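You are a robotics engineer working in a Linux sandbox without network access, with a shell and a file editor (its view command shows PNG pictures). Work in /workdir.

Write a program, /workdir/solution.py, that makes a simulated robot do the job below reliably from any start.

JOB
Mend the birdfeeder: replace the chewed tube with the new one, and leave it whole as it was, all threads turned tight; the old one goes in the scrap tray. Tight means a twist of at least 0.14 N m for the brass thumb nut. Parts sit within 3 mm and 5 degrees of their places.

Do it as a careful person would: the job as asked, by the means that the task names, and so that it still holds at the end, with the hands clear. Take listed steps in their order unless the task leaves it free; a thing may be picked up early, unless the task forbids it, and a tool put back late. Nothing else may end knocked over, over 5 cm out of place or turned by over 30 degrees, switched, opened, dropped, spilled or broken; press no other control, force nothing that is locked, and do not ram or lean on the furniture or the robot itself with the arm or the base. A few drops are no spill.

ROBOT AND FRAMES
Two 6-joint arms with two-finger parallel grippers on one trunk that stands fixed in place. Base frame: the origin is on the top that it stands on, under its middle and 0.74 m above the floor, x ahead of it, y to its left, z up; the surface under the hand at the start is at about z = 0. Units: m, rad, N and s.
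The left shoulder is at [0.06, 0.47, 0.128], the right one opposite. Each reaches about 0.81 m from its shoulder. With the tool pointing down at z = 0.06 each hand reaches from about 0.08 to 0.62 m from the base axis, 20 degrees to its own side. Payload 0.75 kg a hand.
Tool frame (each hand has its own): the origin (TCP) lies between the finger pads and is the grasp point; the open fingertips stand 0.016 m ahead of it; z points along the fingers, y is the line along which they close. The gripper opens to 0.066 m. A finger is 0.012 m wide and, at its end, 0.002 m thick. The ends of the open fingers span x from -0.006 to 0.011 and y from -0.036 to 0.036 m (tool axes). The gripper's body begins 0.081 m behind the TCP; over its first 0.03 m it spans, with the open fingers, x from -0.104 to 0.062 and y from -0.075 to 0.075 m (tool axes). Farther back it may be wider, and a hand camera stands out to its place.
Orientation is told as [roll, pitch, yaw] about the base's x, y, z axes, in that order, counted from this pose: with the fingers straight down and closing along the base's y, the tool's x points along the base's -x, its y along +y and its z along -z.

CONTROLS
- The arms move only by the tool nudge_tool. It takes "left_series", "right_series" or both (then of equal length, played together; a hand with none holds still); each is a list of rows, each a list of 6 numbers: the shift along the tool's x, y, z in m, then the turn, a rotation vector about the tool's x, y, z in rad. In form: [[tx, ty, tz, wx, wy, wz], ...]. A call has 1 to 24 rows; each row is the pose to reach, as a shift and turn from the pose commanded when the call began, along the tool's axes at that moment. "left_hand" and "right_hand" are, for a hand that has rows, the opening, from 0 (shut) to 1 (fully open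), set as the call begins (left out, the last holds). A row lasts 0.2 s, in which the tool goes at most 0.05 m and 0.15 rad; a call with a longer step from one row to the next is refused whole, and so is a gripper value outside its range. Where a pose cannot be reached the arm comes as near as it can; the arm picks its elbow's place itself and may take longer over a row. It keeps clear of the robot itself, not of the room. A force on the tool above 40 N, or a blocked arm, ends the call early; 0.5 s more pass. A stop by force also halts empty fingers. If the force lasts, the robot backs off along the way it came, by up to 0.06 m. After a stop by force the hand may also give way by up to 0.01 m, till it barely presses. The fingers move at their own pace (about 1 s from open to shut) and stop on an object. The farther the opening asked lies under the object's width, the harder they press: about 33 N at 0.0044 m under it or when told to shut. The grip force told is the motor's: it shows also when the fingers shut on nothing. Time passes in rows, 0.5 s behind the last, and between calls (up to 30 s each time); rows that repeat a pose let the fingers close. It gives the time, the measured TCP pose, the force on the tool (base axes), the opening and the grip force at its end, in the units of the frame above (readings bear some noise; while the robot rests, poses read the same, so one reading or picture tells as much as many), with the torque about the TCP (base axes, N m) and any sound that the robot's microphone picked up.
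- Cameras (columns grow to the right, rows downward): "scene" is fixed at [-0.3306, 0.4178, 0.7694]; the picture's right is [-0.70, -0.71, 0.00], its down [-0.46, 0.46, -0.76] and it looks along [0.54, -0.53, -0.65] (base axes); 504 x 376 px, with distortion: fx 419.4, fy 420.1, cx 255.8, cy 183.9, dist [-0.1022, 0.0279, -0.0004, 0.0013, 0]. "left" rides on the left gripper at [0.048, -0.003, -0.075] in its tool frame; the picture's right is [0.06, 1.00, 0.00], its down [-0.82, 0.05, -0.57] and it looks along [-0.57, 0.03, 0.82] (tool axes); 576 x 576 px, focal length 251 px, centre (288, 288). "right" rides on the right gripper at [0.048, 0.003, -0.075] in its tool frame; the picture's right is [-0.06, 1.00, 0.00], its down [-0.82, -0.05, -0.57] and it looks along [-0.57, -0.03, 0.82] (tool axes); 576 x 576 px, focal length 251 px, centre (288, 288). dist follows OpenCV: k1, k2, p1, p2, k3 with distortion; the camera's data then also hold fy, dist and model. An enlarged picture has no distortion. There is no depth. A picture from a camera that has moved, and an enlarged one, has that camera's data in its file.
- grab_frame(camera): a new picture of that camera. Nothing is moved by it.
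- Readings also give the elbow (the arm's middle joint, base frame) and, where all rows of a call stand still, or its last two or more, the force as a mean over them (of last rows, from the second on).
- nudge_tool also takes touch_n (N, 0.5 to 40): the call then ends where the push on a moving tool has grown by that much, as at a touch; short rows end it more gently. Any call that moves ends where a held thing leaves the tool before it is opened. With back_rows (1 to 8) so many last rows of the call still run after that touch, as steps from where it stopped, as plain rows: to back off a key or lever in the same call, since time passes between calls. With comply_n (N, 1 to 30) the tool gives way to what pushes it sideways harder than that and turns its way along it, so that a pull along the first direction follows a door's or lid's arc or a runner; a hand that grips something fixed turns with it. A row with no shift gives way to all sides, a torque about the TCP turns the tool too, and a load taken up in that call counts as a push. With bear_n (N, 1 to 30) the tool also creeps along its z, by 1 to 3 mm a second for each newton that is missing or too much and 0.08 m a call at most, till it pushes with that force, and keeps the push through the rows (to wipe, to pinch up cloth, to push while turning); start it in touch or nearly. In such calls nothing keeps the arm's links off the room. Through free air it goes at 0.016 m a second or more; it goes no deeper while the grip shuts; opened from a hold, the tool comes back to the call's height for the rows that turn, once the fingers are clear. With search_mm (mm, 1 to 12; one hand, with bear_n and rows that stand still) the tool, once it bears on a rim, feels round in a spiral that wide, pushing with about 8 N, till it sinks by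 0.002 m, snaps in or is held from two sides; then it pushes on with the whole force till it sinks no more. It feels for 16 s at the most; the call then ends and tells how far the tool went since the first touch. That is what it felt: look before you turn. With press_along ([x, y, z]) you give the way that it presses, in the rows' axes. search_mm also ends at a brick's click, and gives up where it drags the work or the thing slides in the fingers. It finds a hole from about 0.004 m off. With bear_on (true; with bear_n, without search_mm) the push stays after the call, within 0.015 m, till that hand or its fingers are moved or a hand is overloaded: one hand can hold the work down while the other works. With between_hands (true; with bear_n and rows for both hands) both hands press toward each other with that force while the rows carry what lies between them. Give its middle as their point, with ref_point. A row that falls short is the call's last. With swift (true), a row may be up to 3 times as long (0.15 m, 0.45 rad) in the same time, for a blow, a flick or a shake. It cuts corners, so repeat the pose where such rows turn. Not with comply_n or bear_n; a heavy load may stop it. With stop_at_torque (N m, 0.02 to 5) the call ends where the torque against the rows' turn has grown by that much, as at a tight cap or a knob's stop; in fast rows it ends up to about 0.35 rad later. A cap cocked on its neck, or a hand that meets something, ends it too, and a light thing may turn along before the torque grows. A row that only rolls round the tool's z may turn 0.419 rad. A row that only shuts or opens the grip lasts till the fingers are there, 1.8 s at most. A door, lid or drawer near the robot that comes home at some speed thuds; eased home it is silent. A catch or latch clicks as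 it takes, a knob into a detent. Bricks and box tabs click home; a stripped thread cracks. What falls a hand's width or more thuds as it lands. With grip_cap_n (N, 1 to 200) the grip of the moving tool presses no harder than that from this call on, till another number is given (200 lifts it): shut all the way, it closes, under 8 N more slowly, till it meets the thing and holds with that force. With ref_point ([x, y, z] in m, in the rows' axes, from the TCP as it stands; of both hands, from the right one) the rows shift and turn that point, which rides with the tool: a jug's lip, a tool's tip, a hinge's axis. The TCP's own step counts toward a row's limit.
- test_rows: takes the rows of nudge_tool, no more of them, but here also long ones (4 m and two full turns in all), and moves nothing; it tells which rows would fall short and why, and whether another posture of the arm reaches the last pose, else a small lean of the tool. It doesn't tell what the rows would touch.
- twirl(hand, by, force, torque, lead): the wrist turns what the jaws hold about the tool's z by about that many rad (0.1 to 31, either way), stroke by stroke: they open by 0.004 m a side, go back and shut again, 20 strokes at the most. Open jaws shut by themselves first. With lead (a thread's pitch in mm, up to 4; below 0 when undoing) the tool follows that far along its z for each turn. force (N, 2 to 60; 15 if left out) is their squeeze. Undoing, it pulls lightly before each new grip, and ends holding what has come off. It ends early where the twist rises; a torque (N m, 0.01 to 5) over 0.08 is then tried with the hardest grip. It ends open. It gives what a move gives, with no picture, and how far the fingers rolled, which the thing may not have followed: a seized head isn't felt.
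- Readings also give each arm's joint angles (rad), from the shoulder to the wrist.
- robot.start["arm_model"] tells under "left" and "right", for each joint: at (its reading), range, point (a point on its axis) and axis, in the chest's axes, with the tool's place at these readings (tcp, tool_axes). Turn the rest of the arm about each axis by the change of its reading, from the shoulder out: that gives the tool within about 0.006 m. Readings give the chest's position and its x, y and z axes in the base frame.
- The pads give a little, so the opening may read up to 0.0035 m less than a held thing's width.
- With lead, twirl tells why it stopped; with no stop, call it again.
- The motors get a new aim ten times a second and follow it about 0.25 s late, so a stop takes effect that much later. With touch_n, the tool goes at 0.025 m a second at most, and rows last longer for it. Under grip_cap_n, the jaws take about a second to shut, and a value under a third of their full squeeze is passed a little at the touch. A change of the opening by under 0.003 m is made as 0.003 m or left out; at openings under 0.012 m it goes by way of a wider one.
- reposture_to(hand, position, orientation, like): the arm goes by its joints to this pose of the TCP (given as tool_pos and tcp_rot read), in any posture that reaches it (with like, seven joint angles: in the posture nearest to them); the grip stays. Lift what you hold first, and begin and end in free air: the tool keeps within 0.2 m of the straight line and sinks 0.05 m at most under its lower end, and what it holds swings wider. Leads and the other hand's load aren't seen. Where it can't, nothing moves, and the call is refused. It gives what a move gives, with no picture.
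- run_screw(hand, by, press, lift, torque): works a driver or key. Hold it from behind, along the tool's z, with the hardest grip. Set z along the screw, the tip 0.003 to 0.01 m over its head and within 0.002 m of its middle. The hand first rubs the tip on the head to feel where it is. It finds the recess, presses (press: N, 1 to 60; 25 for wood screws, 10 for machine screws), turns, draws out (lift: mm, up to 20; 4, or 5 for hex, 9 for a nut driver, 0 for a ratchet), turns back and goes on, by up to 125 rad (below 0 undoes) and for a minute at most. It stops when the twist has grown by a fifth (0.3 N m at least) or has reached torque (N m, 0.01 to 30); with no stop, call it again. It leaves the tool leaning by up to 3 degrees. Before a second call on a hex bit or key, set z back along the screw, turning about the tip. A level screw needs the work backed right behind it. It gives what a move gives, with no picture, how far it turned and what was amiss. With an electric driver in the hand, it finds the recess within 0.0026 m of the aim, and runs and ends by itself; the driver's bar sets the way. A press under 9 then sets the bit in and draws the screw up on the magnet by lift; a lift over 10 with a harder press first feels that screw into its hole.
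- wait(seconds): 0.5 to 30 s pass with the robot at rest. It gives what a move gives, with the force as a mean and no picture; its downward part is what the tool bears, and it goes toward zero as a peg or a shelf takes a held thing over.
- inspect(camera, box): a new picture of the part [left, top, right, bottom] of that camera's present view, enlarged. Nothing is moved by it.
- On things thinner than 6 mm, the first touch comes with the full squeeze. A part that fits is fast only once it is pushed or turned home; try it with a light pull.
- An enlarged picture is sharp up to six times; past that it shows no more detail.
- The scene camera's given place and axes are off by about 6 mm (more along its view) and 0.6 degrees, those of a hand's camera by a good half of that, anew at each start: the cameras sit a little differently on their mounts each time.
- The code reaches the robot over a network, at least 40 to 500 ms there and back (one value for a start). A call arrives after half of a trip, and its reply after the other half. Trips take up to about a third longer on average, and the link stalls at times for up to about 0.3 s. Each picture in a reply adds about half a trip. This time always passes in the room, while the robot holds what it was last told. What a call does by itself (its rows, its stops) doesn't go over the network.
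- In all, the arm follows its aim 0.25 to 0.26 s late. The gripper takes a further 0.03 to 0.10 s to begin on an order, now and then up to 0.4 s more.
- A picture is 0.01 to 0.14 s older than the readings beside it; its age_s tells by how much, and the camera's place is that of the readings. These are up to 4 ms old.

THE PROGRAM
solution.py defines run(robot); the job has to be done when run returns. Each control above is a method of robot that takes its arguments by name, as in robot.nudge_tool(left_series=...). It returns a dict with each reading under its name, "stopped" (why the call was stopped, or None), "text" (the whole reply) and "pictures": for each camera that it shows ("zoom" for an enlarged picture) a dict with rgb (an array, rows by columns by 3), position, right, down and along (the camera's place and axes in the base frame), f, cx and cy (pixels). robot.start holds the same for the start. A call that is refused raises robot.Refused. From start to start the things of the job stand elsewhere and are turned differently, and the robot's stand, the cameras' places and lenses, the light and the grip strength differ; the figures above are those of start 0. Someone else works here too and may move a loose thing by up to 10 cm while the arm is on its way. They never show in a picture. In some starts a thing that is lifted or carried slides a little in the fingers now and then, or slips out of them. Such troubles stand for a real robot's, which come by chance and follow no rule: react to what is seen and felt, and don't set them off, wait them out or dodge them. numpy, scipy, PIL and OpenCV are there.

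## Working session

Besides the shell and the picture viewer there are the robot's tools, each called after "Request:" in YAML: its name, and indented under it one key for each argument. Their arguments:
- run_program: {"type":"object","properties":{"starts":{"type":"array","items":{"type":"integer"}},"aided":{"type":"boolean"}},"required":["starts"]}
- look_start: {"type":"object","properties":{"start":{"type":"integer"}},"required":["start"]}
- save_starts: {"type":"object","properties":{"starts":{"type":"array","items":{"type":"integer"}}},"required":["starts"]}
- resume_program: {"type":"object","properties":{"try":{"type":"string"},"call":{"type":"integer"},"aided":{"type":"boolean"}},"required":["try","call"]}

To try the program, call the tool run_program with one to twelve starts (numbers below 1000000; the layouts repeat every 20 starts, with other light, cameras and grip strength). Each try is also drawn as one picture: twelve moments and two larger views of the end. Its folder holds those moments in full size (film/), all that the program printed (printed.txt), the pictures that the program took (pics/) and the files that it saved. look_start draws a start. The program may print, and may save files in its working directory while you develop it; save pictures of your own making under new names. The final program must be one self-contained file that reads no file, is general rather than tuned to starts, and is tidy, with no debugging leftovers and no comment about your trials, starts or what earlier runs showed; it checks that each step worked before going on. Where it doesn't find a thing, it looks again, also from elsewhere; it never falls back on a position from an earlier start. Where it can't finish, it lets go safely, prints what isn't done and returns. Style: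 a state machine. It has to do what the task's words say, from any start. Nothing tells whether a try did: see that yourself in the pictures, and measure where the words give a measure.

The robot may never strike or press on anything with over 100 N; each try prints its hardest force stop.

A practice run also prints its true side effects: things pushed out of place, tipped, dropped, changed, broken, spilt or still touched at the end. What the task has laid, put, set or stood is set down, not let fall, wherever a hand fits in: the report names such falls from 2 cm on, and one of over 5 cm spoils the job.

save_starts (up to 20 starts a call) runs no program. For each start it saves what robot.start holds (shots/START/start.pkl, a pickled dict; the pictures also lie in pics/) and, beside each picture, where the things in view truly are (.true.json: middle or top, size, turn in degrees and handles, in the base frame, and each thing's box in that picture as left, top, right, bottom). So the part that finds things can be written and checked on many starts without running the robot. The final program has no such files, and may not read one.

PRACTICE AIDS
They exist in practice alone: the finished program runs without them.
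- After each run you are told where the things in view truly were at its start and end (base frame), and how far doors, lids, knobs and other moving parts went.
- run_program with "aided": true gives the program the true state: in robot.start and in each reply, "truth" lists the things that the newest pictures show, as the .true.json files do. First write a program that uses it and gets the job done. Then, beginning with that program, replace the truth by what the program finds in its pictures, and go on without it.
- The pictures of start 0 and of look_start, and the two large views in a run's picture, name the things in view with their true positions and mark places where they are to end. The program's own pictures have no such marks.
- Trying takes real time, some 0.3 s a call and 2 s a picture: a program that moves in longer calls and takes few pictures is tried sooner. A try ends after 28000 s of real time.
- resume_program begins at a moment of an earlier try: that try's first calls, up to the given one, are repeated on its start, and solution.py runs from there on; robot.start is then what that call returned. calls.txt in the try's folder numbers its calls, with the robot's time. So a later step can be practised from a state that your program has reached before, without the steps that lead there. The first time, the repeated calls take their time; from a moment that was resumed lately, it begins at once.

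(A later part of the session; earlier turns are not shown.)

```bash
cd /workdir/dev; ls; wc -l src/*; cat mk.sh; cat src/10_geometry.py src/20_shapes.py
```

```text
ba1.py
cal1.pkl
col.py
core.py
db1.py
db2.pkl
db2.py
db3.py
dbg.py
e0.py
e1.py
e2.py
e3.py
e4.py
e5.py
e6.py
e7.py
e8.py
ed.py
em1.py
fing.py
fing2.py
k.sh
kin0.py
lib0.py
m.py
mk.sh
mont.py
n.sh
o1.py
o2.py
plot.py
prof.py
rp.py
s1.py
s2.py
s3.py
s4.py
s5.py
src
t1.py
t2.py
t3.py
t4.py
t5.py
t6.py
t7.py
t8.py
vis0.py
  117 src/10_geometry.py
  148 src/20_shapes.py
   72 src/30_picture.py
  288 src/40_world.py
   29 src/45_table.py
  210 src/50_robot.py
   66 src/55_scout.py
   95 src/57_plan.py
  358 src/59_job.py
 1383 total
#!/bin/bash
cat /workdir/dev/src/[1-5]*.py /workdir/dev/dbg.py /workdir/dev/$1 > /workdir/solution.py; python3 -m py_compile /workdir/solution.py && rm -rf /workdir/__pycache__
import collections
import copy
import enum

import cv2
import numpy as np
from numpy.linalg import inv, norm
from scipy.spatial.transform import Rotation

MM = 0.001
DEG = np.pi / 180
UP = np.array([0.0, 0.0, 1.0])
WIDE_OPEN = 0.066


# ---------------------------------------------------------------- geometry

def frame(position=(0, 0, 0), axes=np.eye(3)):
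    pose = np.eye(4)
    pose[:3, :3], pose[:3, 3] = axes, position
    return pose


def turn(vector):
    return cv2.Rodrigues(np.asarray(vector, float))[0]


def twist(six):
    return frame(six[:3], turn(six[3:]))


def untwist(pose):
    return np.r_[pose[:3, 3], Rotation.from_matrix(pose[:3, :3]).as_rotvec()]


def apply(pose, points):
    return np.asarray(points, float) @ pose[:3, :3].T + pose[:3, 3]


def unit(vectors):
    return vectors / (norm(vectors, axis=-1, keepdims=True) + 1e-12)


def squared_up(axes):
    u, _, vt = np.linalg.svd(axes)
    return u @ vt


def raised(pose, height):
    return frame(UP * height) @ pose


def wrapped(angle, period=2 * np.pi):
    return (angle + period / 2) % period - period / 2


def heading(vector):
    return np.arctan2(vector[1], vector[0])


def lean(pose):
    """The angle between a frame's z and the vertical."""
    return np.arccos(np.clip(pose[2, 2], -1, 1))


def upright(xy, z=0.0, yaw=0.0):
    return frame((xy[0], xy[1], z), turn(UP * yaw))


def hand_axes(yaw, pitch=0.0, roll=0.0):
    return Rotation.from_euler("xyz", (roll, pitch, yaw)).as_matrix() @ np.diag([-1.0, 1.0, -1.0])


def between(a, b, share):
    spin = untwist(b @ inv(a))[3:]
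    return frame(a[:3, 3] + share * (b[:3, 3] - a[:3, 3]), turn(share * spin) @ a[:3, :3])


def grid(pitch, half):
    """Level shifts on a square grid."""
    steps = np.arange(-int(half / pitch), int(half / pitch) + 1) * pitch
    return np.stack(np.meshgrid(steps, steps, [0.0], indexing="ij"), -1).reshape(-1, 3)


class Chain:
    """The kinematics of one arm."""

    def __init__(self, model, chest):
        self.live = [i for i, (low, high) in enumerate(model["range"]) if high > low]
        self.limits = np.array(model["range"])[self.live]
        self.rest = np.array(model["at"])[self.live]
        self.points = np.array(model["point"])[self.live] + chest
        self.axes = unit(np.array(model["axis"])[self.live])
        self.tool = frame(np.add(model["tcp"], chest), squared_up(np.transpose(model["tool_axes"])))
        self.shoulder = self.points[1]

    def forward(self, joints):
        """The tool's pose, and each joint's point and axis."""
        pose, points, axes = np.eye(4), [], []
        for point, axis, angle in zip(self.points, self.axes, joints - self.rest):
            points.append(apply(pose, point))
            axes.append(pose[:3, :3] @ axis)
            spin = turn(axis * angle)
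            pose = pose @ frame(point - spin @ point, spin)
        return pose @ self.tool, np.array(points), np.array(axes)

    def inverse(self, goal, joints):
        """The joint angles near the given ones that come closest to the goal."""
        for _ in range(40):
            pose, points, axes = self.forward(joints)
            miss = np.r_[goal[:3, 3] - pose[:3, 3], untwist(goal @ inv(pose))[3:]]
            if norm(miss) < 1e-6:
                break
            rates = np.c_[np.cross(axes, pose[:3, 3] - points), axes]
            step = np.linalg.solve(rates @ rates.T + 1e-5 * np.eye(6), rates @ miss)
            joints = np.clip(joints + step / max(1, abs(step).max() / 0.4), *self.limits.T)
        return joints


# ---------------------------------------------------------------- what the things look like
#
# An edge is a function of the eye's place in the thing's frame. It gives points, tangents and
# outward directions. It is listed with the picture channel in which it shows, and with +1 where
# that channel is higher inside than outside. Sizes here are in millimetres.

NAMES = {"dish": "feeder", "roof": "roof", "nut": "thumb nut", "old": "chewed tube", "new": "new tube",
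         "tray": "scrap tray"}
TUBES = ("old", "new")

# The parts of a ring, by the cosine between its outward direction and the way to the eye.
ALL, NEAR, FAR, FACING = (-1, 1), (0, 1), (-0.85, 0), (0.15, 1)


def ring(radius, z, part=ALL, count=48):
    angles = np.arange(count) * 2 * np.pi / count
    out = np.c_[np.cos(angles), np.sin(angles), np.zeros(count)]
    points, tangents = (out * radius + UP * z) * MM, np.cross(UP, out)

    def edge(eye):
        cos = (unit(eye - points) * out).sum(1)
        keep = (cos >= part[0]) & (cos <= part[1])
        return points[keep], tangents[keep], (out - np.sign(cos)[:, None] * UP)[keep]
    return edge


def flanks(radius, start, end, count=8):
    """The two outlines of a cylinder."""
    middles = np.linspace(start, end, count) * MM
    along = unit(middles[-1] - middles[0])

    def edge(eye):
        toward = eye - middles[0] - along * ((eye - middles[0]) @ along)
        cos = radius * MM / (norm(toward) + 1e-9)
        if cos > 0.9:
            return (np.zeros((0, 3)),) * 3
        across = np.cross(along, unit(toward)) * np.sqrt(1 - cos ** 2)
        out = np.repeat([cos * unit(toward) + across, cos * unit(toward) - across], count, 0)
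        return np.tile(middles, (2, 1)) + radius * MM * out, np.tile(along, (2 * count, 1)), out
    return edge


def sides(radius, low, high, count=8):
    return flanks(radius, (0, 0, low), (0, 0, high), count)


def line(start, end, outward, count=10):
    points = np.linspace(start, end, count) * MM
    along = unit(points[-1] - points[0])
    return lambda eye: (points, np.tile(along, (count, 1)), np.tile(outward, (count, 1)).astype(float))


def wall(distance, length, outward):
    """The outline of one of the tray's walls: its foot from outside, its top from inside."""
    middle, half = np.multiply(outward, distance), np.cross(UP, outward) * length / 2
    foot, top = (line(middle - half + UP * z, middle + half + UP * z, outward, 16) for z in (0, 40))
    return lambda eye: (foot if eye @ outward > distance * MM else top)(eye)


def port(radius, x, count=16):
    """A circle of the feeding port in a tube's side."""
    angles = np.arange(count) * 2 * np.pi / count
    out, middle = np.c_[np.zeros(count), np.cos(angles), np.sin(angles)], np.array([x, 0, 72]) * MM

    def edge(eye):
        shown = out[:count * (unit(eye - middle)[0] * np.sign(x) > 0.45)]
        return middle + shown * radius * MM, np.cross((1, 0, 0), shown), shown
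    return edge


def tube(band_channel, sign):
    return [(ring(28, 120), "light", 1), (ring(25, 120), "light", -1), (sides(28, 26, 108), "any", 1),
            (ring(28, 112, FACING), band_channel, sign), (ring(28, 22, FACING, 32), band_channel, -sign),
            (ring(28, 14, FACING, 32), band_channel, sign)]


PERCHES = [edge for end in (1, -1) for edge in ((flanks(2.9, (end * 32, 0, 46.5), (end * 59, 0, 46.5), 7), "any", 1),
                                                (port(8.4, end * 31.5), "light", -1))]
EDGES = {
    "dish": [(ring(78, 22, FAR, 72), "green", 1), (ring(78, 22, NEAR, 72), "any", 1),
             (ring(74, 22, FAR, 72), "light", -1), (ring(34, 18, NEAR), "light", 1),
             (sides(3, 60, 160, 12), "any", 1), (sides(3, 166, 168.6, 4), "any", 1)],
    "roof": [(ring(65, 7, NEAR, 72), "orange", 1), (ring(65, 9, FAR, 72), "orange", 1),
             (ring(15, 30, NEAR, 32), "any", 1), (ring(15, 46, NEAR, 32), "any", 1),
             (sides(15, 33, 44, 5), "any", 1)],
    "nut": [(ring(12.8, 16.5, FAR), "brass", 1), (ring(12.8, 16.5, NEAR), "light", 1),
            (ring(12.8, 0, NEAR), "brass", 1), (sides(13, 3, 14, 5), "brass", 1)],
    "old": tube("light", -1),
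    "new": tube("green", 1),
    "tray": [(wall(*sizes, way), "blue", 1) for sizes, ways in (((90, 140), ((1, 0, 0), (-1, 0, 0))),
                                                                ((85, 150), ((0, 1, 0), (0, -1, 0))))
             for way in ways],
}

# The solids that hide what lies behind them: (low, high, radius below, radius above).
SOLIDS = {
    "dish": [],
    "roof": [(7, 9, 65, 65), (9, 30, 65, 15), (30, 46, 15, 15)],
    "nut": [(0, 16, 12.8, 12.8), (16, 19, 12, 4), (19, 38, 6, 6)],
    "old": [(0, 120, 28, 28)],
    "new": [(0, 120, 28, 28)],
    "tray": [],
}

# Each thing's radius and height, and the pitch of the grid on which it is searched for, in metres.
SIZES = {"dish": (0.078, 0.171), "roof": (0.065, 0.046), "nut": (0.013, 0.038),
         "old": (0.061, 0.12), "new": (0.061, 0.12), "tray": (0.12, 0.04)}
SEARCH_PITCH = {"dish": 0.005, "roof": 0.005, "nut": 0.003, "old": 0.003, "new": 0.003, "tray": 0.01}

# How many times rougher than the turned parts an outline is.
ROUGHNESS = {"tray": 15}

# One fingertip in the tool's frame, counted from its pad: the inner and the outer front corner,
# the back corner, and the ways along which the front and the back outline leave them.
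TIP_FRONT, TIP_OUTER, TIP_BACK = np.array([[8.1, 0, 16], [8.1, 1.8, 16], [-1.5, -0.2, 16]])
FRONT_WAY, BACK_WAY = np.array([[0.2055, 0.425, -1], [-0.367, 0.101, -1]])


def finger_edges(gap):
    edges = []
    for side in (1, -1):
        def place(point):
            return (point + (0, gap / MM / 2, 0)) * (1, side, 1)
        tip = TIP_BACK - TIP_FRONT
        edges += [line(place(TIP_OUTER + FRONT_WAY), place(TIP_OUTER + 14 * FRONT_WAY), (1, 0, 0)),
                  line(place(TIP_FRONT + 0.15 * tip), place(TIP_FRONT + 0.85 * tip), (0, -side, 0), 6),
                  line(place(TIP_BACK + 2 * BACK_WAY), place(TIP_BACK + 25 * BACK_WAY), (0, -side, 0))]
    return [(edge, "light", -1) for edge in edges]


def hidden(points, eye, solids, margin):
    """Which points lie behind the solids, grown by the margin, as seen from the eye."""
    out = np.zeros(len(points), bool)
    ray = eye - points
    climb = np.where(abs(ray[:, 2]) < 1e-9, 1e-9, ray[:, 2])
    for low, high, below, above in np.reshape(solids, (-1, 4)) * MM:
        ends = (np.array([[low], [high]]) + min(margin, MM) / 2 * np.array([[-1], [1]]) - points[:, 2]) / climb
        first, last = np.maximum(ends.min(0), 0), np.minimum(ends.max(0), 1)
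        slope = (above - below) / (high - low)
        r0, r1 = below + margin + slope * (points[:, 2] - low), slope * climb
        a = (ray[:, :2] ** 2).sum(1) - r1 ** 2
        b = (points[:, :2] * ray[:, :2]).sum(1) - r0 * r1
        c = (points[:, :2] ** 2).sum(1) - r0 ** 2
        for t in (first, last, np.clip(-b / (a + 1e-15), first, last)):
            out |= (last > first) & (a * t * t + 2 * b * t + c < 0)
    return out
```

```bash
cd /workdir/dev; cat src/30_picture.py src/40_world.py
```

```text
# ---------------------------------------------------------------- pictures

class Picture:
    """A picture, its colour channels and the readings that go with it."""

    def __init__(self, camera, data, joints, gap):
        self.camera, self.joints, self.gap = camera, joints, gap
        self.f, self.centre = data["f"], np.array([data["cx"], data["cy"]]) - 0.5
        self.told = self.pose_in(data)
        rgb = np.asarray(data["rgb"], np.float32)
        if data.get("dist") is not None and np.any(data["dist"]):
            lens = np.array([[self.f, 0, self.centre[0]], [0, data["fy"], self.centre[1]], [0, 0, 1]])
            plain = np.array([[self.f, 0, self.centre[0]], [0, self.f, self.centre[1]], [0, 0, 1]])
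            rgb = cv2.undistort(rgb, lens, np.asarray(data["dist"], float), None, plain)
        self.size = np.array(rgb.shape[1::-1])
        self.rgb = cv2.GaussianBlur(rgb, (0, 0), 0.9)
        logs = np.log(self.rgb + 6)
        red, green, blue = np.moveaxis(logs, 2, 0)
        self.channels = {
            "orange": np.clip((red - green - 0.2) / 0.4, 0, 1),
            "green": np.clip((green - red + 0.05) / 0.4, 0, 1),
            "brass": np.clip((green - blue - 0.45) / 0.7, 0, 1),
            "blue": blue - red,
            "light": 1.5 * np.log(self.rgb.mean(2) + 6),
            "any": 0.7 * logs,
        }

    @staticmethod
    def pose_in(data):
        return frame(data["position"], squared_up(np.c_[data["right"], data["down"], data["along"]]))

    def pixels(self, points):
        return self.centre + self.f * points[..., :2] / np.maximum(points[..., 2:], 1e-3)

    def shows(self, pixels, border=3):
        return ((pixels > border) & (pixels < self.size - 1 - border)).all(-1)

    @staticmethod
    def sample(image, pixels):
        return cv2.remap(image, pixels.astype(np.float32), None, cv2.INTER_LINEAR,
                         borderMode=cv2.BORDER_REPLICATE)

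    def contrast(self, pixels, normals, channel, sign, reach):
        """How clearly the channel steps down across each pixel, from 0 to 1."""
        image = self.channels[channel]
        drop = sign * (self.sample(image, pixels - reach * normals) - self.sample(image, pixels + reach * normals))
        clearness = np.clip(0.5 * norm(drop, axis=2), 0, 0.12) if channel == "any" else np.clip(drop, -0.1, 0.2)
        return clearness / 0.2 * self.shows(pixels)

    def steps(self, pixels, normals, channel, sign, reach, keep=4):
        """The places along each normal where the channel steps down, and how clear each step is."""
        offsets = np.arange(-reach - 1, reach + 1.1, 0.5)
        track = pixels[:, None] + offsets[None, :, None] * normals[:, None]
        beside = (normals[:, ::-1] * (1, -1))[:, None]

        def slope(image):
            profile = sum(self.sample(image, track + k * beside) for k in (-2, -1, 0, 1, 2)) / 5
            return profile[:, :-4] - profile[:, 4:]
        drop, change, offsets = sign * slope(self.channels[channel]), norm(slope(self.rgb), axis=2), offsets[2:-2]
        if channel == "any":
            drop = norm(drop, axis=2)
        peaks = drop[:, 1:-1] * ((drop[:, 1:-1] > drop[:, :-2]) & (drop[:, 1:-1] >= drop[:, 2:]))
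        best = np.argsort(-peaks, 1)[:, :keep]
        rows = np.arange(len(pixels))[:, None]
        clearness = np.clip((peaks[rows, best] - 0.04) / 0.2, 0, 1)
        around = np.clip(best[..., None] + 1 + np.arange(-3, 4), 1, len(offsets) - 2)
        at = np.take_along_axis(around, change[rows[..., None], around].argmax(2)[..., None], 2)[..., 0]
        before, top, after = change[rows, at - 1], change[rows, at], change[rows, at + 1]
        shift = np.clip(0.5 * (before - after) / np.minimum(before - 2 * top + after, -1e-6), -1, 1)
        return offsets[at] + 0.5 * shift, clearness


# ---------------------------------------------------------------- what is where

HANDS = ("left", "right")
BLOCKS = ([f"{hand} {what}" for hand in HANDS for what in ("joints", "sag", "camera")]
          + ["scene camera", "tremor"] + list(EDGES))


def spread(xy, z, tilt=0.0, yaw=0.0):
    """Standard deviations of a pose, from millimetres and degrees."""
    return np.array([xy * MM, xy * MM, z * MM, tilt * DEG, tilt * DEG, yaw * DEG])


class World:
    """One Kalman filter over the things' poses and the errors of the arms and the cameras.

    Every picture is fitted with the things' edges, so the robot calibrates itself as it works.
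    A thing's pose is kept relative to its holder: the table (None), another thing or a hand.
    """

    def __init__(self, start):
        self.chains = {hand: Chain(start["arm_model"][hand], start["chest position"]) for hand in HANDS}
        self.joints = {hand: self.chains[hand].rest for hand in HANDS}
        self.gaps = {hand: start[f"{hand}_finger_gap"] for hand in HANDS}
        self.mounts = {hand: inv(self.chains[hand].tool) @ Picture.pose_in(start["pictures"][hand])
                       for hand in HANDS}
        self.block = {name: slice(6 * i, 6 * i + 6) for i, name in enumerate(BLOCKS)}
        self.x = np.zeros(6 * len(BLOCKS))
        self.cov = np.zeros((len(self.x),) * 2)
        self.holder, self.base, self.perches_known = {}, {}, set()
        self.random = np.random.default_rng(0)
        for hand in HANDS:
            self.reset(f"{hand} joints", np.array([0.7, 0.7, 0.7, 2, 2, 2]) * DEG)
            self.reset(f"{hand} sag", np.array([0, 0.02, 0.02, 0.02, 0.03, 0]))
            self.reset(f"{hand} camera", spread(2.2, 4.5, 0.3, 0.3))
        self.reset("scene camera", spread(5, 9, 0.5, 0.5))

    def reset(self, name, deviations):
        block = self.block[name]
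        self.x[block] = self.cov[block, :] = self.cov[:, block] = 0
        self.cov[block, block] = np.diag(np.square(deviations))

    def put(self, thing, pose, deviations, holder=None):
        """Start a thing's estimate afresh."""
        self.holder[thing], self.base[thing] = holder, inv(self.pose(holder)) @ pose
        self.reset(thing, deviations)

    def held_by(self, holder):
        return [thing for thing in self.holder if self.holder[thing] == holder]

    def loosen(self, thing, deviations):
        """Allow for the thing having moved by that much."""
        block = self.block[thing]
        self.cov[block, block] += np.diag(np.square(deviations))

    def joint_error(self, hand, joints, x=None):
        x = self.x if x is None else x
        pose, points, axes = self.chains[hand].forward(joints)
        lever = np.cross(axes, pose[:3, 3] - points)[:, 2]
        return x[self.block[f"{hand} joints"]] - x[self.block[f"{hand} sag"]] * lever

    def pose(self, name, x=None, picture=None):
        """The true pose of a thing or a hand."""
        x = self.x if x is None else x
        if name is None:
            return np.eye(4)
        if name not in HANDS:
            return self.pose(self.holder[name], x, picture) @ self.base[name] @ twist(x[self.block[name]])
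        joints = (picture or self).joints[name]
        pose = self.chains[name].forward(joints + self.joint_error(name, joints, x))[0]
        return pose @ twist(x[self.block["tremor"]]) if picture and picture.camera == name else pose

    def camera(self, name, x=None, picture=None):
        x = self.x if x is None else x
        told = self.pose(name, x, picture) @ self.mounts[name] if name in HANDS else picture.told
        return told @ twist(x[self.block[f"{name} camera"]])

    def picture(self, camera, data):
        return Picture(camera, data, dict(self.joints), self.gaps.get(camera))

    def views(self, picture, things, x):
        """The things' poses in the camera's frame."""
        back = inv(self.camera(picture.camera, x, picture))
        return [back @ self.pose(thing, x, picture) for thing in things]

    def behind_fingers(self, picture, pixels, x):
        out = np.zeros(pixels.shape[:-1], bool)
        if picture.camera in HANDS:
            tool, = self.views(picture, [picture.camera], x)
            corners = np.array([TIP_OUTER + 70 * FRONT_WAY, TIP_OUTER, TIP_FRONT, TIP_BACK,
                                TIP_BACK + 70 * BACK_WAY]) * MM + (0, picture.gap / 2, 0)
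            for side in (1, -1):
                outline = picture.pixels(apply(tool, corners * (1, side, 1)))
                inward = side * unit(np.diff(outline, axis=0))[:, ::-1] * (1, -1)
                depth = ((pixels[..., None, :] - outline[:-1]) * inward).sum(-1).min(-1)
                out |= depth > -3 - 0.008 * picture.f
        return out

    def edges_of(self, thing, picture):
        """A tube's perches count only once it is known which way they point."""
        if thing in HANDS:
            return finger_edges(picture.gap)
        return EDGES[thing] + PERCHES * (thing in self.perches_known)

    def outline(self, picture, things, x, only=None):
        """The edges that should show, each with how its points move as its thing's view does."""
        others = {name: view for name, view in zip(self.holder, self.views(picture, self.holder, x))}
        edges = []
        for index, (thing, view) in enumerate(zip(things, self.views(picture, things, x))):
            for shape, channel, sign in only or self.edges_of(thing, picture):
                points, tangents, outward = shape(inv(view)[:3, 3])
                seen = apply(view, points)
                pixels = picture.pixels(seen)
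                keep = picture.shows(pixels) & (seen[:, 2] > 0.02)
                if thing not in HANDS:
                    keep &= ~self.behind_fingers(picture, pixels, x)
                    for other, pose in others.items():
                        back = inv(pose)
                        margin = -0.6 * MM if other == thing else 0.6 * MM
                        keep &= ~hidden(apply(back, seen), back[:3, 3], SOLIDS[other], margin)
                if keep.sum() < 3:
                    continue
                along = picture.pixels(apply(view, points + 1e-4 * tangents)) - pixels
                away = picture.pixels(apply(view, points + 1e-4 * outward)) - pixels
                normals = unit(along[:, ::-1] * (1, -1))
                normals *= np.sign((normals * away).sum(1))[:, None]
                slant = -(normals * seen[:, :2]).sum(1) / seen[:, 2]
                push = picture.f / seen[:, 2:] * np.c_[normals, slant]
                edges.append({"thing": index, "channel": channel, "sign": sign, "pixels": pixels[keep],
                              "normals": normals[keep], "rates": np.c_[push, np.cross(seen, push)][keep],
                              "scale": ROUGHNESS.get(thing, 1) * MM * picture.f / seen[keep, 2],
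                              "seen": seen[keep]})
        return edges

    def view_rates(self, picture, things, x):
        """How each thing's pose in the camera's frame changes with the state."""
        backs = [inv(view) for view in self.views(picture, things, x)]
        names = {picture.camera, "tremor"}
        for name in things:
            while name is not None:
                names.add(name)
                name = self.holder.get(name)
        rates = np.zeros((len(things), 6, len(x)))
        for i in range(len(x)):
            if BLOCKS[i // 6].split()[0] in names and self.cov[i, i] > 0:
                for k, view in enumerate(self.views(picture, things, x + 1e-6 * np.eye(len(x))[i])):
                    change = view @ backs[k] / 1e-6
                    rates[k, :, i] = *change[:3, 3], change[2, 1], change[0, 2], change[1, 0]
        return rates

    def likeliest(self, rates, places, clearness, noise, count=120):
        """A particle search for the state, of unit prior, that best explains the steps found."""
        _, sizes, ways = np.linalg.svd(rates / noise[:, None], full_matrices=False)
        ways = ways[:max(1, (sizes > 1).sum())]
        means = np.zeros((count, len(ways)))
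        covs = np.tile(np.eye(len(ways)), (count, 1, 1))
        weights, each = np.ones(count), np.arange(count)
        for i in self.random.permutation(len(rates))[:240]:
            row = ways @ rates[i]
            pull = covs @ row
            variance = pull @ row + noise[i] ** 2
            misses = places[i] - (means @ row)[:, None]
            odds = clearness[i] * np.exp(-0.5 * misses ** 2 / variance[:, None]) / np.sqrt(variance)[:, None]
            odds = np.cumsum(np.c_[odds, np.full(count, 0.04 / noise[i])], 1)
            choice = (odds < self.random.random(count)[:, None] * odds[:, -1:]).sum(1)
            gain = pull * ((choice < misses.shape[1]) / variance)[:, None]
            means += gain * misses[each, np.minimum(choice, misses.shape[1] - 1)][:, None]
            covs -= gain[:, :, None] * pull[:, None, :]
            weights *= np.sqrt(odds[:, -1])
            weights /= weights.sum()
            if (weights ** 2).sum() > 4 / count:
                drawn = self.random.choice(count, count, p=weights)
                means, covs, weights = means[drawn], covs[drawn], np.ones(count)
        return means[weights.argmax()] @ ways

    def match(self, picture, things):
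        """Fit the things' edges: the new state, its covariance and the share found of each thing."""
        self.reset("tremor", spread(0.3, 0.35, 0.08, 0.08))
        values, vectors = np.linalg.eigh(self.cov)
        root = (vectors * np.sqrt(np.maximum(values, 0)))[:, values > 1e-14]
        state, size = np.zeros(root.shape[1]), root.shape[1]
        for stage, doubt in enumerate((1, 0.3, 0, 0)):
            x = self.x + root @ state
            edges = self.outline(picture, things, x)
            if not edges:
                return self.x, self.cov, dict.fromkeys(things, 0.0)
            if stage < 3:
                moves = self.view_rates(picture, things, x) @ root
            for edge in edges:
                edge["rates"] = edge["rates"] @ moves[edge["thing"]]
                reach = int(min(4 + 0.4 * edge["scale"].max() + 3 * doubt * norm(edge["rates"], axis=1).max(), 90))
                edge["places"], edge["clearness"] = picture.steps(
                    edge["pixels"], edge["normals"], edge["channel"], edge["sign"], reach)
            rates, places, clearness, scale = (np.concatenate([edge[key] for edge in edges])
                                               for key in ("rates", "places", "clearness", "scale"))
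            noise = np.hypot(0.7, 0.2 * scale)
            if doubt:
                state = state + doubt * self.likeliest(
                    doubt * rates, places, clearness, np.hypot(noise, 0.06 * doubt * norm(rates, axis=1)))
                continue
            # Each edge may also seem shifted outward as a whole, by blur and shading.
            member = np.repeat(np.arange(len(edges)), [len(edge["scale"]) for edge in edges])
            rates = np.c_[rates, np.eye(len(edges))[member] * np.hypot(0.25, 0.08 * scale)[:, None]]
            prior, step = np.r_[state, np.zeros(len(edges))], np.zeros(rates.shape[1])
            for _ in range(6):
                misses = (places - (rates @ step)[:, None]) / noise[:, None]
                merit = np.sqrt(clearness) * np.maximum(1 - (misses / 3) ** 2, 0) ** 2
                weight = merit.max(1) / noise ** 2
                chosen = places[np.arange(len(places)), merit.argmax(1)]
                sure = np.eye(len(step)) + rates.T @ (rates * weight[:, None])
                step = np.linalg.solve(sure, rates.T @ (weight * chosen) - prior)
            state = state + step[:size]
        owner = np.array([edge["thing"] for edge in edges])[member]
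        found = merit.max(1) > 0.3
        shares = {thing: found[owner == k].sum() / max(16, (owner == k).sum()) for k, thing in enumerate(things)}
        DEBUG.matched(picture, edges, chosen, found, shares)
        return self.x + root @ state, root @ inv(sure)[:size, :size] @ root.T, shares

    def see(self, picture, things, least=0.45):
        """Update from a picture. Gives the things that were really there."""
        things = list(things)
        while things:
            x, cov, shares = self.match(picture, things)
            worst = min(things, key=shares.get)
            if shares[worst] >= least:
                self.x, self.cov = x, cov
                break
            things.remove(worst)
        return things

    def glimpse(self, picture, thing, pose):
        """Update from the thing showing in the picture about where it would at that pose."""
        middle = UP * SIZES[thing][1] / 2
        expected = apply(self.views(picture, [thing], self.x)[0], middle)
        ray = unit(apply(inv(self.camera(picture.camera, picture=picture)) @ pose, middle))
        moves, = self.view_rates(picture, [thing], self.x)
        rates = np.cross(ray, moves[:3].T + np.cross(moves[3:].T, expected)).T
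        gain = self.cov @ rates.T @ inv(rates @ self.cov @ rates.T + (1.5 * SEARCH_PITCH[thing]) ** 2 * np.eye(3))
        self.x, self.cov = self.x - gain @ np.cross(ray, expected), self.cov - gain @ rates @ self.cov

    def find_perches(self, pictures, thing):
        """Turn a tube's estimate about its axis to where its perches show."""
        pose, block = self.pose(thing), self.block[thing]
        spins = [upright((0, 0), yaw=yaw) for yaw in np.arange(-90, 90, 2) * DEG]
        scores = sum(self.scan(picture, [thing], [pose @ spin for spin in spins], np.zeros((1, 3)), 2 * MM, PERCHES)
                     for picture in pictures)
        DEBUG.note("   perches", np.round(scores[::3, 0] * 100))
        spin, change = spins[scores.argmax()], np.eye(len(self.x))
        change[block, block] = np.kron(np.eye(2), spin[:3, :3].T)
        self.base[thing], self.x, self.cov = self.base[thing] @ spin, change @ self.x, change @ self.cov @ change.T
        self.loosen(thing, spread(0, 0, 0, 5))
        self.perches_known.add(thing)

    def scan(self, picture, things, poses, shifts, reach, only=None):
        """How well the edges show with the first thing at each of the poses, shifted by each of the shifts."""
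        thing, eye = things[0], self.camera(picture.camera, picture=picture)
        trial = copy.copy(self)
        trial.holder, trial.base, trial.x = {**self.holder, thing: None}, dict(self.base), self.x.copy()
        trial.x[self.block[thing]] = 0
        scores = np.zeros((len(poses), len(shifts)))
        for score, pose in zip(scores, poses):
            trial.base[thing], count = pose, 0
            middle = apply(inv(eye) @ pose, UP * SIZES[thing][1] / 2)
            if middle[2] < 0.03 or not picture.shows(picture.pixels(middle), -20):
                continue
            for edge in trial.outline(picture, things, trial.x, only):
                pixels = picture.pixels(edge["seen"] + (shifts @ eye[:3, :3])[:, None])
                across = np.maximum(reach * picture.f / edge["seen"][:, 2], 1.3)[:, None]
                score += picture.contrast(pixels, edge["normals"], edge["channel"], edge["sign"], across).sum(1)
                count += len(across)
            score /= max(count, 50) + 10
        return scores

    def candidates(self, picture, things, centre, radius, attitudes):
        """The likeliest poses of a thing on the table round the centre, best first, each with its score."""
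        pitch = SEARCH_PITCH[things[0]]
        tiles = [tile for tile in grid(0.06, radius + 0.06) + (*centre[:2], 0)
                 if norm(tile[:2] - centre[:2]) < radius + 0.03 and -0.15 < tile[0] < 0.55]
        poses = [frame(tile) @ attitude for tile in tiles for attitude in attitudes]
        shifts = grid(pitch, 0.031)
        scores = self.scan(picture, things, poses, shifts, 0.65 * pitch)
        found = []
        for i in np.argsort(-scores.max(1))[:20]:
            pose = frame(shifts[scores[i].argmax()]) @ poses[i]
            if all(norm(untwist(inv(pose) @ other) * (1, 1, 1, 0.02, 0.02, 0)) > 0.02 for _, other in found):
                found.append((scores[i].max(), pose))
        return found
```

```bash
cd /workdir/dev; cat src/45_table.py src/50_robot.py src/55_scout.py src/57_plan.py
```

```text
class Table:
    """A map of the table's top: how far it was seen bare all round each of its cells."""

    PITCH = 0.01

    def __init__(self, world, pictures):
        self.cells = grid(self.PITCH, 0.8)
        sheet = self.cells.reshape(int(np.sqrt(len(self.cells))), -1, 3)
        bare = np.any([self.bare_in(world, picture, sheet) for picture in pictures], 0).astype(np.uint8)
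        self.room = self.PITCH * cv2.distanceTransform(cv2.medianBlur(bare, 3), cv2.DIST_L2, 5).ravel()

    @staticmethod
    def bare_in(world, picture, cells):
        """The cells that look smooth and have the colour that prevails in front of the robot."""
        seen = apply(inv(world.camera(picture.camera, picture=picture)), cells)
        pixels = picture.pixels(seen)
        colours = cv2.GaussianBlur(picture.channels["any"], (0, 0), 1.2)
        grain = cv2.morphologyEx(colours, cv2.MORPH_GRADIENT, np.ones((3, 3))).max(2)
        smooth = (picture.shows(pixels) & (seen[..., 2] > 0.05) & (picture.sample(grain, pixels) < 0.042)
                  & ~world.behind_fingers(picture, pixels, world.x))
        in_front = smooth & (abs(cells[..., 0] - 0.17) < 0.15) & (abs(cells[..., 1]) < 0.55)
        if not in_front.any():
            return in_front
        colours = picture.sample(colours, pixels)
        colours -= np.median(colours[in_front], 0)
        shade = colours.mean(2)
        return smooth & (norm(colours - shade[..., None], axis=2) < 0.05) & (shade > -0.35) & (shade < 0.2)


# ---------------------------------------------------------------- the robot

class Trouble(Exception):
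    """A step did not work. The message tells what is wrong."""


class Missing(Trouble):
    """A thing is not where it was."""

    def __init__(self, thing):
        super().__init__(f"the {NAMES[thing]} is not where it was")
        self.thing = thing


class Rig:
    """The robot's calls, with the readings and the pictures fed to the world."""

    def __init__(self, robot):
        self.robot, self.readings = robot, dict(robot.start)
        self.world = World(robot.start)
        self.whole = {camera: self.world.picture(camera, data) for camera, data in robot.start["pictures"].items()}
        self.arms = {hand: Arm(self, hand) for hand in HANDS}

    def call(self, control, **arguments):
        reply = getattr(self.robot, control)(**arguments)
        self.readings.update(reply)
        for hand in HANDS:
            if f"{hand}_tool_pos" in reply:
                chain = self.world.chains[hand]
                tool = frame(reply[f"{hand}_tool_pos"], hand_axes(*reply[f"{hand}_tcp_rot"][::-1]))
                self.world.joints[hand] = chain.inverse(tool, np.array(reply[f"{hand}_joint angles"])[chain.live])
                self.world.gaps[hand] = reply[f"{hand}_finger_gap"]
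        DEBUG.called(self, control, arguments, reply)
        return reply

    def picture(self, camera, centre=None, radius=0.0):
        """A new picture: the whole view, or the part that shows the given ball."""
        if centre is None:
            return self.world.picture(camera, self.call("grab_frame", camera=camera)["pictures"][camera])
        whole = self.whole[camera]
        eye = self.world.camera(camera, picture=None if camera in HANDS else whole)
        ball = centre + radius * unit(np.mgrid[-1:2, -1:2, -1:2].reshape(3, -1).T)
        pixels = np.clip(whole.pixels(apply(inv(eye), ball)), 0, whole.size)
        half = np.minimum(max(np.ptp(pixels, axis=0).max(), whole.size.max() / 5), whole.size) / 2
        middle = np.clip((pixels.min(0) + pixels.max(0)) / 2, half, whole.size - half)
        box = [int(round(value)) for value in (*(middle - half), *(middle + half))]
        return self.world.picture(camera, self.call("inspect", camera=camera, box=box)["pictures"]["zoom"])


class Arm:
    """Moves one hand to true poses, through the arm's errors and the play that friction gives it."""

    def __init__(self, rig, hand):
        self.rig, self.world, self.hand = rig, rig.world, hand
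        self.chain = self.world.chains[hand]
        self.aim = self.at_ease()

    @property
    def joints(self):
        return self.world.joints[self.hand]

    @property
    def pose(self):
        return self.world.pose(self.hand)

    @property
    def gap(self):
        return self.world.gaps[self.hand]

    @property
    def rolled(self):
        return self.joints[5] * np.sign(self.chain.axes[5] @ self.chain.tool[:3, 2])

    def facing(self, position):
        """The hand's yaw at that place with the wrist unturned."""
        return heading(position[:2] - self.chain.shoulder[:2])

    def over(self, position, roll=0.0, tilt=0.0):
        """The pose at that place with the fingers tilted away from the shoulder and the wrist rolled."""
        return frame(position, hand_axes(self.facing(position), -tilt) @ turn(UP * roll))

    def wrist(self, pose):
        return apply(pose, (0, 0, -0.2)) - self.chain.shoulder

    def play_limits(self, joints):
        """Where each joint rests, from its aim, after it has turned up and after it has turned down."""
        stretch = norm(self.wrist(self.chain.forward(joints)[0])[:2]) - 0.35
        return (1e-3 * np.array([-3, -0.7 + 25 * stretch, 1.5, -1.8, -4.5, -3.5]),
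                1e-3 * np.array([1.1, 32 + 103 * stretch, 17, 2, 3, 3.2]))

    def at_ease(self, joints=None):
        """The motors' aim with which the joints rest at these readings and friction bears nothing."""
        joints = self.joints if joints is None else joints
        up, down = self.play_limits(joints)
        return joints - up - (down - up) * (0.5, 0.58, 0.55, 0.5, 0.5, 0.5)

    def joints_for(self, pose, near=None):
        """The readings at which the hand truly has this pose, or None if it is out of reach."""
        joints = self.chain.inverse(pose, self.joints if near is None else near)
        if norm(untwist(inv(pose) @ self.chain.forward(joints)[0])) > 5e-3:
            return None
        return joints - self.world.joint_error(self.hand, joints)

    def path(self, *goals, step=0.03):
        """The joint readings along straight lines through the goals."""
        path, pose = [self.joints], self.pose
        for goal in goals:
            way = untwist(inv(pose) @ goal)
            count = int(max(norm(way[:3]) / step, norm(way[3:]) / 0.125)) + 1
            for i in range(count):
                path.append(self.joints_for(between(pose, goal, (i + 1) / count), path[-1]))
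                if path[-1] is None:
                    raise Trouble(f"the {self.hand} hand cannot reach its goal")
            pose = goal
        return path[1:]

    def move(self, *goals, step=0.03, **options):
        self.follow(self.path(*goals, step=step), **options)

    def travel(self, goal, height, **options):
        """Rise to that height, cross over with the wrist turning the way it can, and sink to the goal."""
        first, last = (raised(pose, max(height - pose[2, 3], 0)) for pose in (self.pose, goal))
        plain = self.chain.rest * (1, 1, 1, 0, 1, 0)
        plain[0] += self.chain.axes[0, 2] * (self.facing(goal[:3, 3]) - self.facing(self.chain.tool[:3, 3]))
        halfway = self.chain.forward((self.joints + self.chain.inverse(last, plain)) / 2)[0]
        halfway[:3, 3] = (first[:3, 3] + last[:3, 3]) / 2
        self.move(first, halfway, last, goal, **options)

    def follow(self, path, gap=None, bear=False, **options):
        """Pass through these joint readings, taking up the play wherever a joint starts or turns round.

        The aim ends in the middle of the play, where the arm does not creep, unless it is to bear on.
        """
        reached, marks = self.joints, [self.aim]
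        play = reached - self.aim
        for joints in path:
            going = abs(joints - reached) > 7e-4
            play = np.where(going, np.where(joints > reached, *self.play_limits(joints)), play)
            reached = np.where(going, joints, reached)
            marks.append(reached - play)
        if not bear:
            marks += marks[-1:] * min(len(path), 2) + [self.at_ease(reached)]
        aims = [self.chain.forward(marks[0])[0]]
        for mark in marks[1:]:
            last, aim = aims[-1], self.chain.forward(mark)[0]
            way = untwist(inv(last) @ aim)
            count = int(max(norm(way[:3]) / 0.048, norm(way[3:]) / 0.145)) + 1
            aims += [between(last, aim, (i + 1) / count) for i in range(count)]
        while len(aims) > 1:
            count = len(aims) - 1 if len(aims) <= 25 else min(24, len(aims) - 9)
            stopped = self.rows([untwist(inv(aims[0]) @ aim) for aim in aims[1:count + 1]], gap, **options)
            if stopped:
                raise Trouble(f"the {self.hand} hand was stopped: {stopped}")
            aims = aims[count:]
        if not bear:
            if abs(self.joints - reached).max() > 0.12:
                self.aim = self.at_ease()
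                raise Trouble(f"the {self.hand} hand fell short of its goal")
            self.aim += 0.4 * (self.at_ease() - self.aim)

    def ease(self):
        """Stop bearing on."""
        self.follow([])

    def run_up(self, joints):
        """Readings that differ from these in every joint and have the hand straight above."""
        pose, points, axes = self.chain.forward(joints)
        sideways = np.cross(axes, pose[:3, 3] - points)[:, :2].T
        change = np.array([0, -0.03, -0.03, -0.033, 0, 0.03])
        change[[0, 4]] = np.clip(np.linalg.pinv(sideways[:, [0, 4]]) @ -sideways @ change, (0.012, 0.022), 0.09)
        return joints + change

    def settle(self, goal, tolerance, point=(0, 0, 0), tries=5):
        """Come down on the goal until that point of the tool's frame rests at its place.

        Joints that hardly turn stick and jump, so every joint is given a run-up. Tells whether it moved.
        """
        for attempt in range(tries):
            miss = apply(self.pose, point) - apply(goal, point)
            DEBUG.note("   miss", miss * 1e3)
            if norm(miss * (1, 1, 0.6)) < tolerance * 1.12 ** attempt and norm(untwist(inv(goal) @ self.pose)) < 0.04:
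                return attempt > 0
            joints = self.path(goal)[-1]
            self.follow(list(np.linspace(self.run_up(joints), joints, 8)))
        return True

    def rows(self, rows, gap=None, **options):
        """Play rows as they are."""
        if gap is not None:
            options[f"{self.hand}_hand"] = min(gap / WIDE_OPEN, 1.0)
        options[f"{self.hand}_series"] = np.round(rows, 6).tolist()
        stopped = self.rig.call("nudge_tool", **options)["stopped"]
        start = self.chain.forward(self.aim)[0]
        for row in rows:
            self.aim = self.chain.inverse(start @ twist(row), self.aim)
        if stopped:
            self.aim = self.at_ease()
        return stopped

    def roll(self, angle, step=0.4, **options):
        """Turn about the fingers' direction; a positive angle screws down."""
        count = int(abs(angle) / step) + 1
        return self.rows([[0, 0, 0, 0, 0, angle * (i + 1) / count] for i in range(count)], **options)

    def grip(self, gap, force=200):
        """Set the fingers, wait for them and give the opening they came to."""
        self.rows(np.zeros((2, 6)), gap, grip_cap_n=force)
        return self.gap


# ---------------------------------------------------------------- finding things

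CAMERAS = HANDS + ("scene",)
CRUISE = 0.24

# Where the left hand goes to look round. The right hand mirrors it.
LOOKOUTS = np.array([[0.12, 0.27, 0.3], [0.27, 0.42, 0.31], [0.25, 0.2, 0.31]])


class Scout:
    """Takes the pictures that keep the world up to date."""

    def __init__(self, rig):
        self.rig, self.world = rig, rig.world

    def look(self, camera, things, least=0.45):
        """Enlarge the first of the things and fit them all. Gives those that were seen."""
        return self.world.see(self.close_up(camera, things[0]), things, least)

    def close_up(self, camera, thing):
        radius, height = SIZES[thing]
        middle = apply(self.world.pose(thing), UP * height / 2)
        return self.rig.picture(camera, middle, np.hypot(radius, height / 2) + 0.02)

    def go_to(self, lookout):
        for arm in self.rig.arms.values():
            arm.travel(arm.over(lookout * (1, np.sign(arm.chain.shoulder[1]), 1)), lookout[2])

    def sightings(self, pictures, thing, centre=(0.2, 0), radius=0.65):
        """Where the thing may be in these pictures, likeliest first: (score, pose, picture)."""
        attitudes = [upright((0, 0), yaw=yaw * DEG) for yaw in (range(-40, 50, 10) if thing == "tray" else [0])]
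        things = [thing] + self.world.held_by(thing)
        found = [(score, pose, picture) for picture in pictures for score, pose in
                 self.world.candidates(picture, things, np.array(centre), radius, attitudes)]
        return sorted(found, key=lambda sighting: -sighting[0])

    def confirm(self, thing, pose, picture):
        """Take a close look at a sighting."""
        world = self.world
        before = world.x.copy(), world.cov.copy()
        world.put(thing, pose, spread(40, 0.2 if thing == "dish" else 1, 0, 6 * (thing == "tray")))
        world.perches_known.discard(thing)
        world.glimpse(picture, thing, pose)
        picture = self.close_up(picture.camera, thing)
        if thing not in world.see(picture, [thing] + world.held_by(thing), least=0.55):
            world.x, world.cov = before
            return False
        if thing in TUBES:
            world.find_perches([picture], thing)
        return True

    def find(self, thing):
        """Search the whole table, from where the hands are and then from the lookouts."""
        for lookout in (None, *LOOKOUTS):
            if lookout is not None:
                self.go_to(lookout)
            for score, pose, picture in self.sightings([self.rig.picture(camera) for camera in CAMERAS], thing)[:3]:
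                DEBUG.note("   sighting", thing, picture.camera, float(score), pose[:3, 3] * 1e3)
                if score > LEAST_SCORE[thing] and self.confirm(thing, pose, picture):
                    return
        raise Trouble(f"the {NAMES[thing]} cannot be found")


LEAST_SCORE = {"dish": 0.5, "roof": 0.45, "nut": 0.33, "old": 0.33, "new": 0.33, "tray": 0.62}


# ---------------------------------------------------------------- choosing grasps and places

Part = collections.namedtuple("Part", "seat entry width opening pinch height tolerance")

# For each part: the height of its seat in the dish, the height at which it meets what guides it there,
# its width and the fingers' opening, the point of the tool that goes to that height on its axis,
# and how exactly it has to be met.
PARTS = {
    "nut": Part(0.165, 0.171, 0.024, 0.040, (0, 0, 0.011), 0.0115, 0.0008),
    "roof": Part(0.119, 0.171, 0.028, 0.048, (0.0025, 0, 0.01), 0.04, 0.0012),
    "old": Part(0.006, 0.018, 0.054, WIDE_OPEN, (0.0025, 0, 0.002), 0.103, 0.002),
    "new": Part(0.006, 0.018, 0.054, WIDE_OPEN, (0.0025, 0, 0.002), 0.103, 0.0012),
}
OVER_THE_ROD = 0.187
WRIST_REACH = 0.582
HAND_BODY = np.array([[-0.11, -0.075, -0.2], [0.065, 0.075, -0.072]])
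YAWS = [upright((0, 0), yaw=yaw * DEG) for yaw in range(0, 360, 15)]


def rings(radius, heights):
    """Points on a cylinder."""
    return np.array([spin[:3, 0] * radius + UP * z for spin in YAWS for z in heights])


class Planner:
    """Chooses grasps and parking places that leave the hand room."""

    def __init__(self, world, table):
        self.world, self.table = world, table

    def obstacles(self, carried):
        """Points of the robot's trunk and shoulders, the rod and the other things."""
        points = [rings(0.04, np.arange(0, 0.5, 0.05)), apply(self.world.pose("dish"), rings(0, (0.06, 0.12, 0.171)))]
        points += [rings(0.07, (-0.1, -0.03, 0.04)) + chain.shoulder for chain in self.world.chains.values()]
        points += [apply(self.world.pose(thing), rings(radius, np.linspace(low, high, 3)) * MM)
                   for thing in self.world.holder if thing != carried for low, high, _, radius in SOLIDS[thing]]
        return np.concatenate(points)

    def efforts(self, arm, thing, poses, lift, roll=0.0):
        """How awkward it is for the hand to take each of the poses and to rise from it."""
        obstacles = self.obstacles(thing)
        near = norm(self.table.cells[:, :2] - poses[0][:2, 3], axis=1) < 0.2
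        clutter = self.table.cells[near & (self.table.room == 0)] + UP * 0.14
        corners = np.stack(np.meshgrid(*HAND_BODY.T), -1).reshape(-1, 3)
        efforts = []
        for pose in poses:
            def distances(points):
                local = apply(inv(pose), points)
                return np.maximum(HAND_BODY[0] - local, local - HAND_BODY[1]).max(1)
            room = min(distances(obstacles).min(), apply(pose, corners)[:, 2].min())
            stretch = max(norm(arm.wrist(raised(pose, height))) for height in (0, lift))
            spin = untwist(inv(arm.over(pose[:3, 3], roll)) @ pose)[3:]
            slant = np.arccos(np.clip(-pose[2, 2], -1, 1))
            efforts.append(np.inf if room < 0 or stretch > WRIST_REACH else
                           norm(spin) + 4 * slant + 200 * max(0.025 - room, 0) + 0.02 * (distances(clutter) < 0).sum())
        return np.array(efforts)

    def grasp(self, arm, thing, goals, tilts):
        """The easiest pose of the hand on the thing with which it can also be brought to one of the goals."""
        part, pose = PARTS[thing], self.world.pose(thing)
        grasps = [frame(UP * part.height) @ spin @ frame(axes=hand_axes(0, -tilt * DEG)) @ inv(frame(part.pinch))
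                  for tilt in tilts for spin in YAWS]
        taking = self.efforts(arm, thing, [pose @ grasp for grasp in grasps], OVER_THE_ROD - pose[2, 3])
        best, choice = np.inf, None
        for i in np.argsort(taking):
            if taking[i] < best:
                effort = taking[i] + self.placing(arm, thing, grasps[i], goals)[0]
                if effort < best:
                    best, choice = effort, grasps[i]
        if choice is None:
            raise Trouble(f"there is no way to carry the {NAMES[thing]}")
        return choice

    def placing(self, arm, thing, grasp, goals, roll=0.0):
        """The easiest of the goals for a thing held so, with its effort."""
        efforts = self.efforts(arm, thing, [goal @ grasp for goal in goals], OVER_THE_ROD - goals[0][2, 3], roll)
        return efforts.min(), goals[efforts.argmin()]

    def parking(self, arm, thing):
        """A bare place within the arm's easy reach. The nut leaves one for the roof."""
        cells, margin = self.table.cells, np.minimum(self.table.room - 0.07, 0.05)
        for other in self.world.held_by(None):
            if other != thing:
                apart = norm(cells[:, :2] - self.world.pose(other)[:2, 3], axis=1)
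                margin = np.minimum(margin, apart - SIZES[other][0] - 0.08)
        stretch = norm(cells[:, :2] - arm.chain.shoulder[:2], axis=1)
        usable = (abs(stretch - 0.31) < 0.11) & (cells[:, 0] > 0.12) & (abs(cells[:, 1]) < 0.57) & (margin > -0.03)
        if not usable.any():
            raise Trouble(f"there is no room for the {NAMES[thing]}")
        cells, margin = cells[usable], (margin - 0.01 * abs(cells[:, 1]))[usable]
        if thing == "nut":
            margin = np.minimum(margin, np.minimum(margin, norm(cells[:, None] - cells, axis=2) - 0.1).max(1))
        return cells[margin.argmax()]
```

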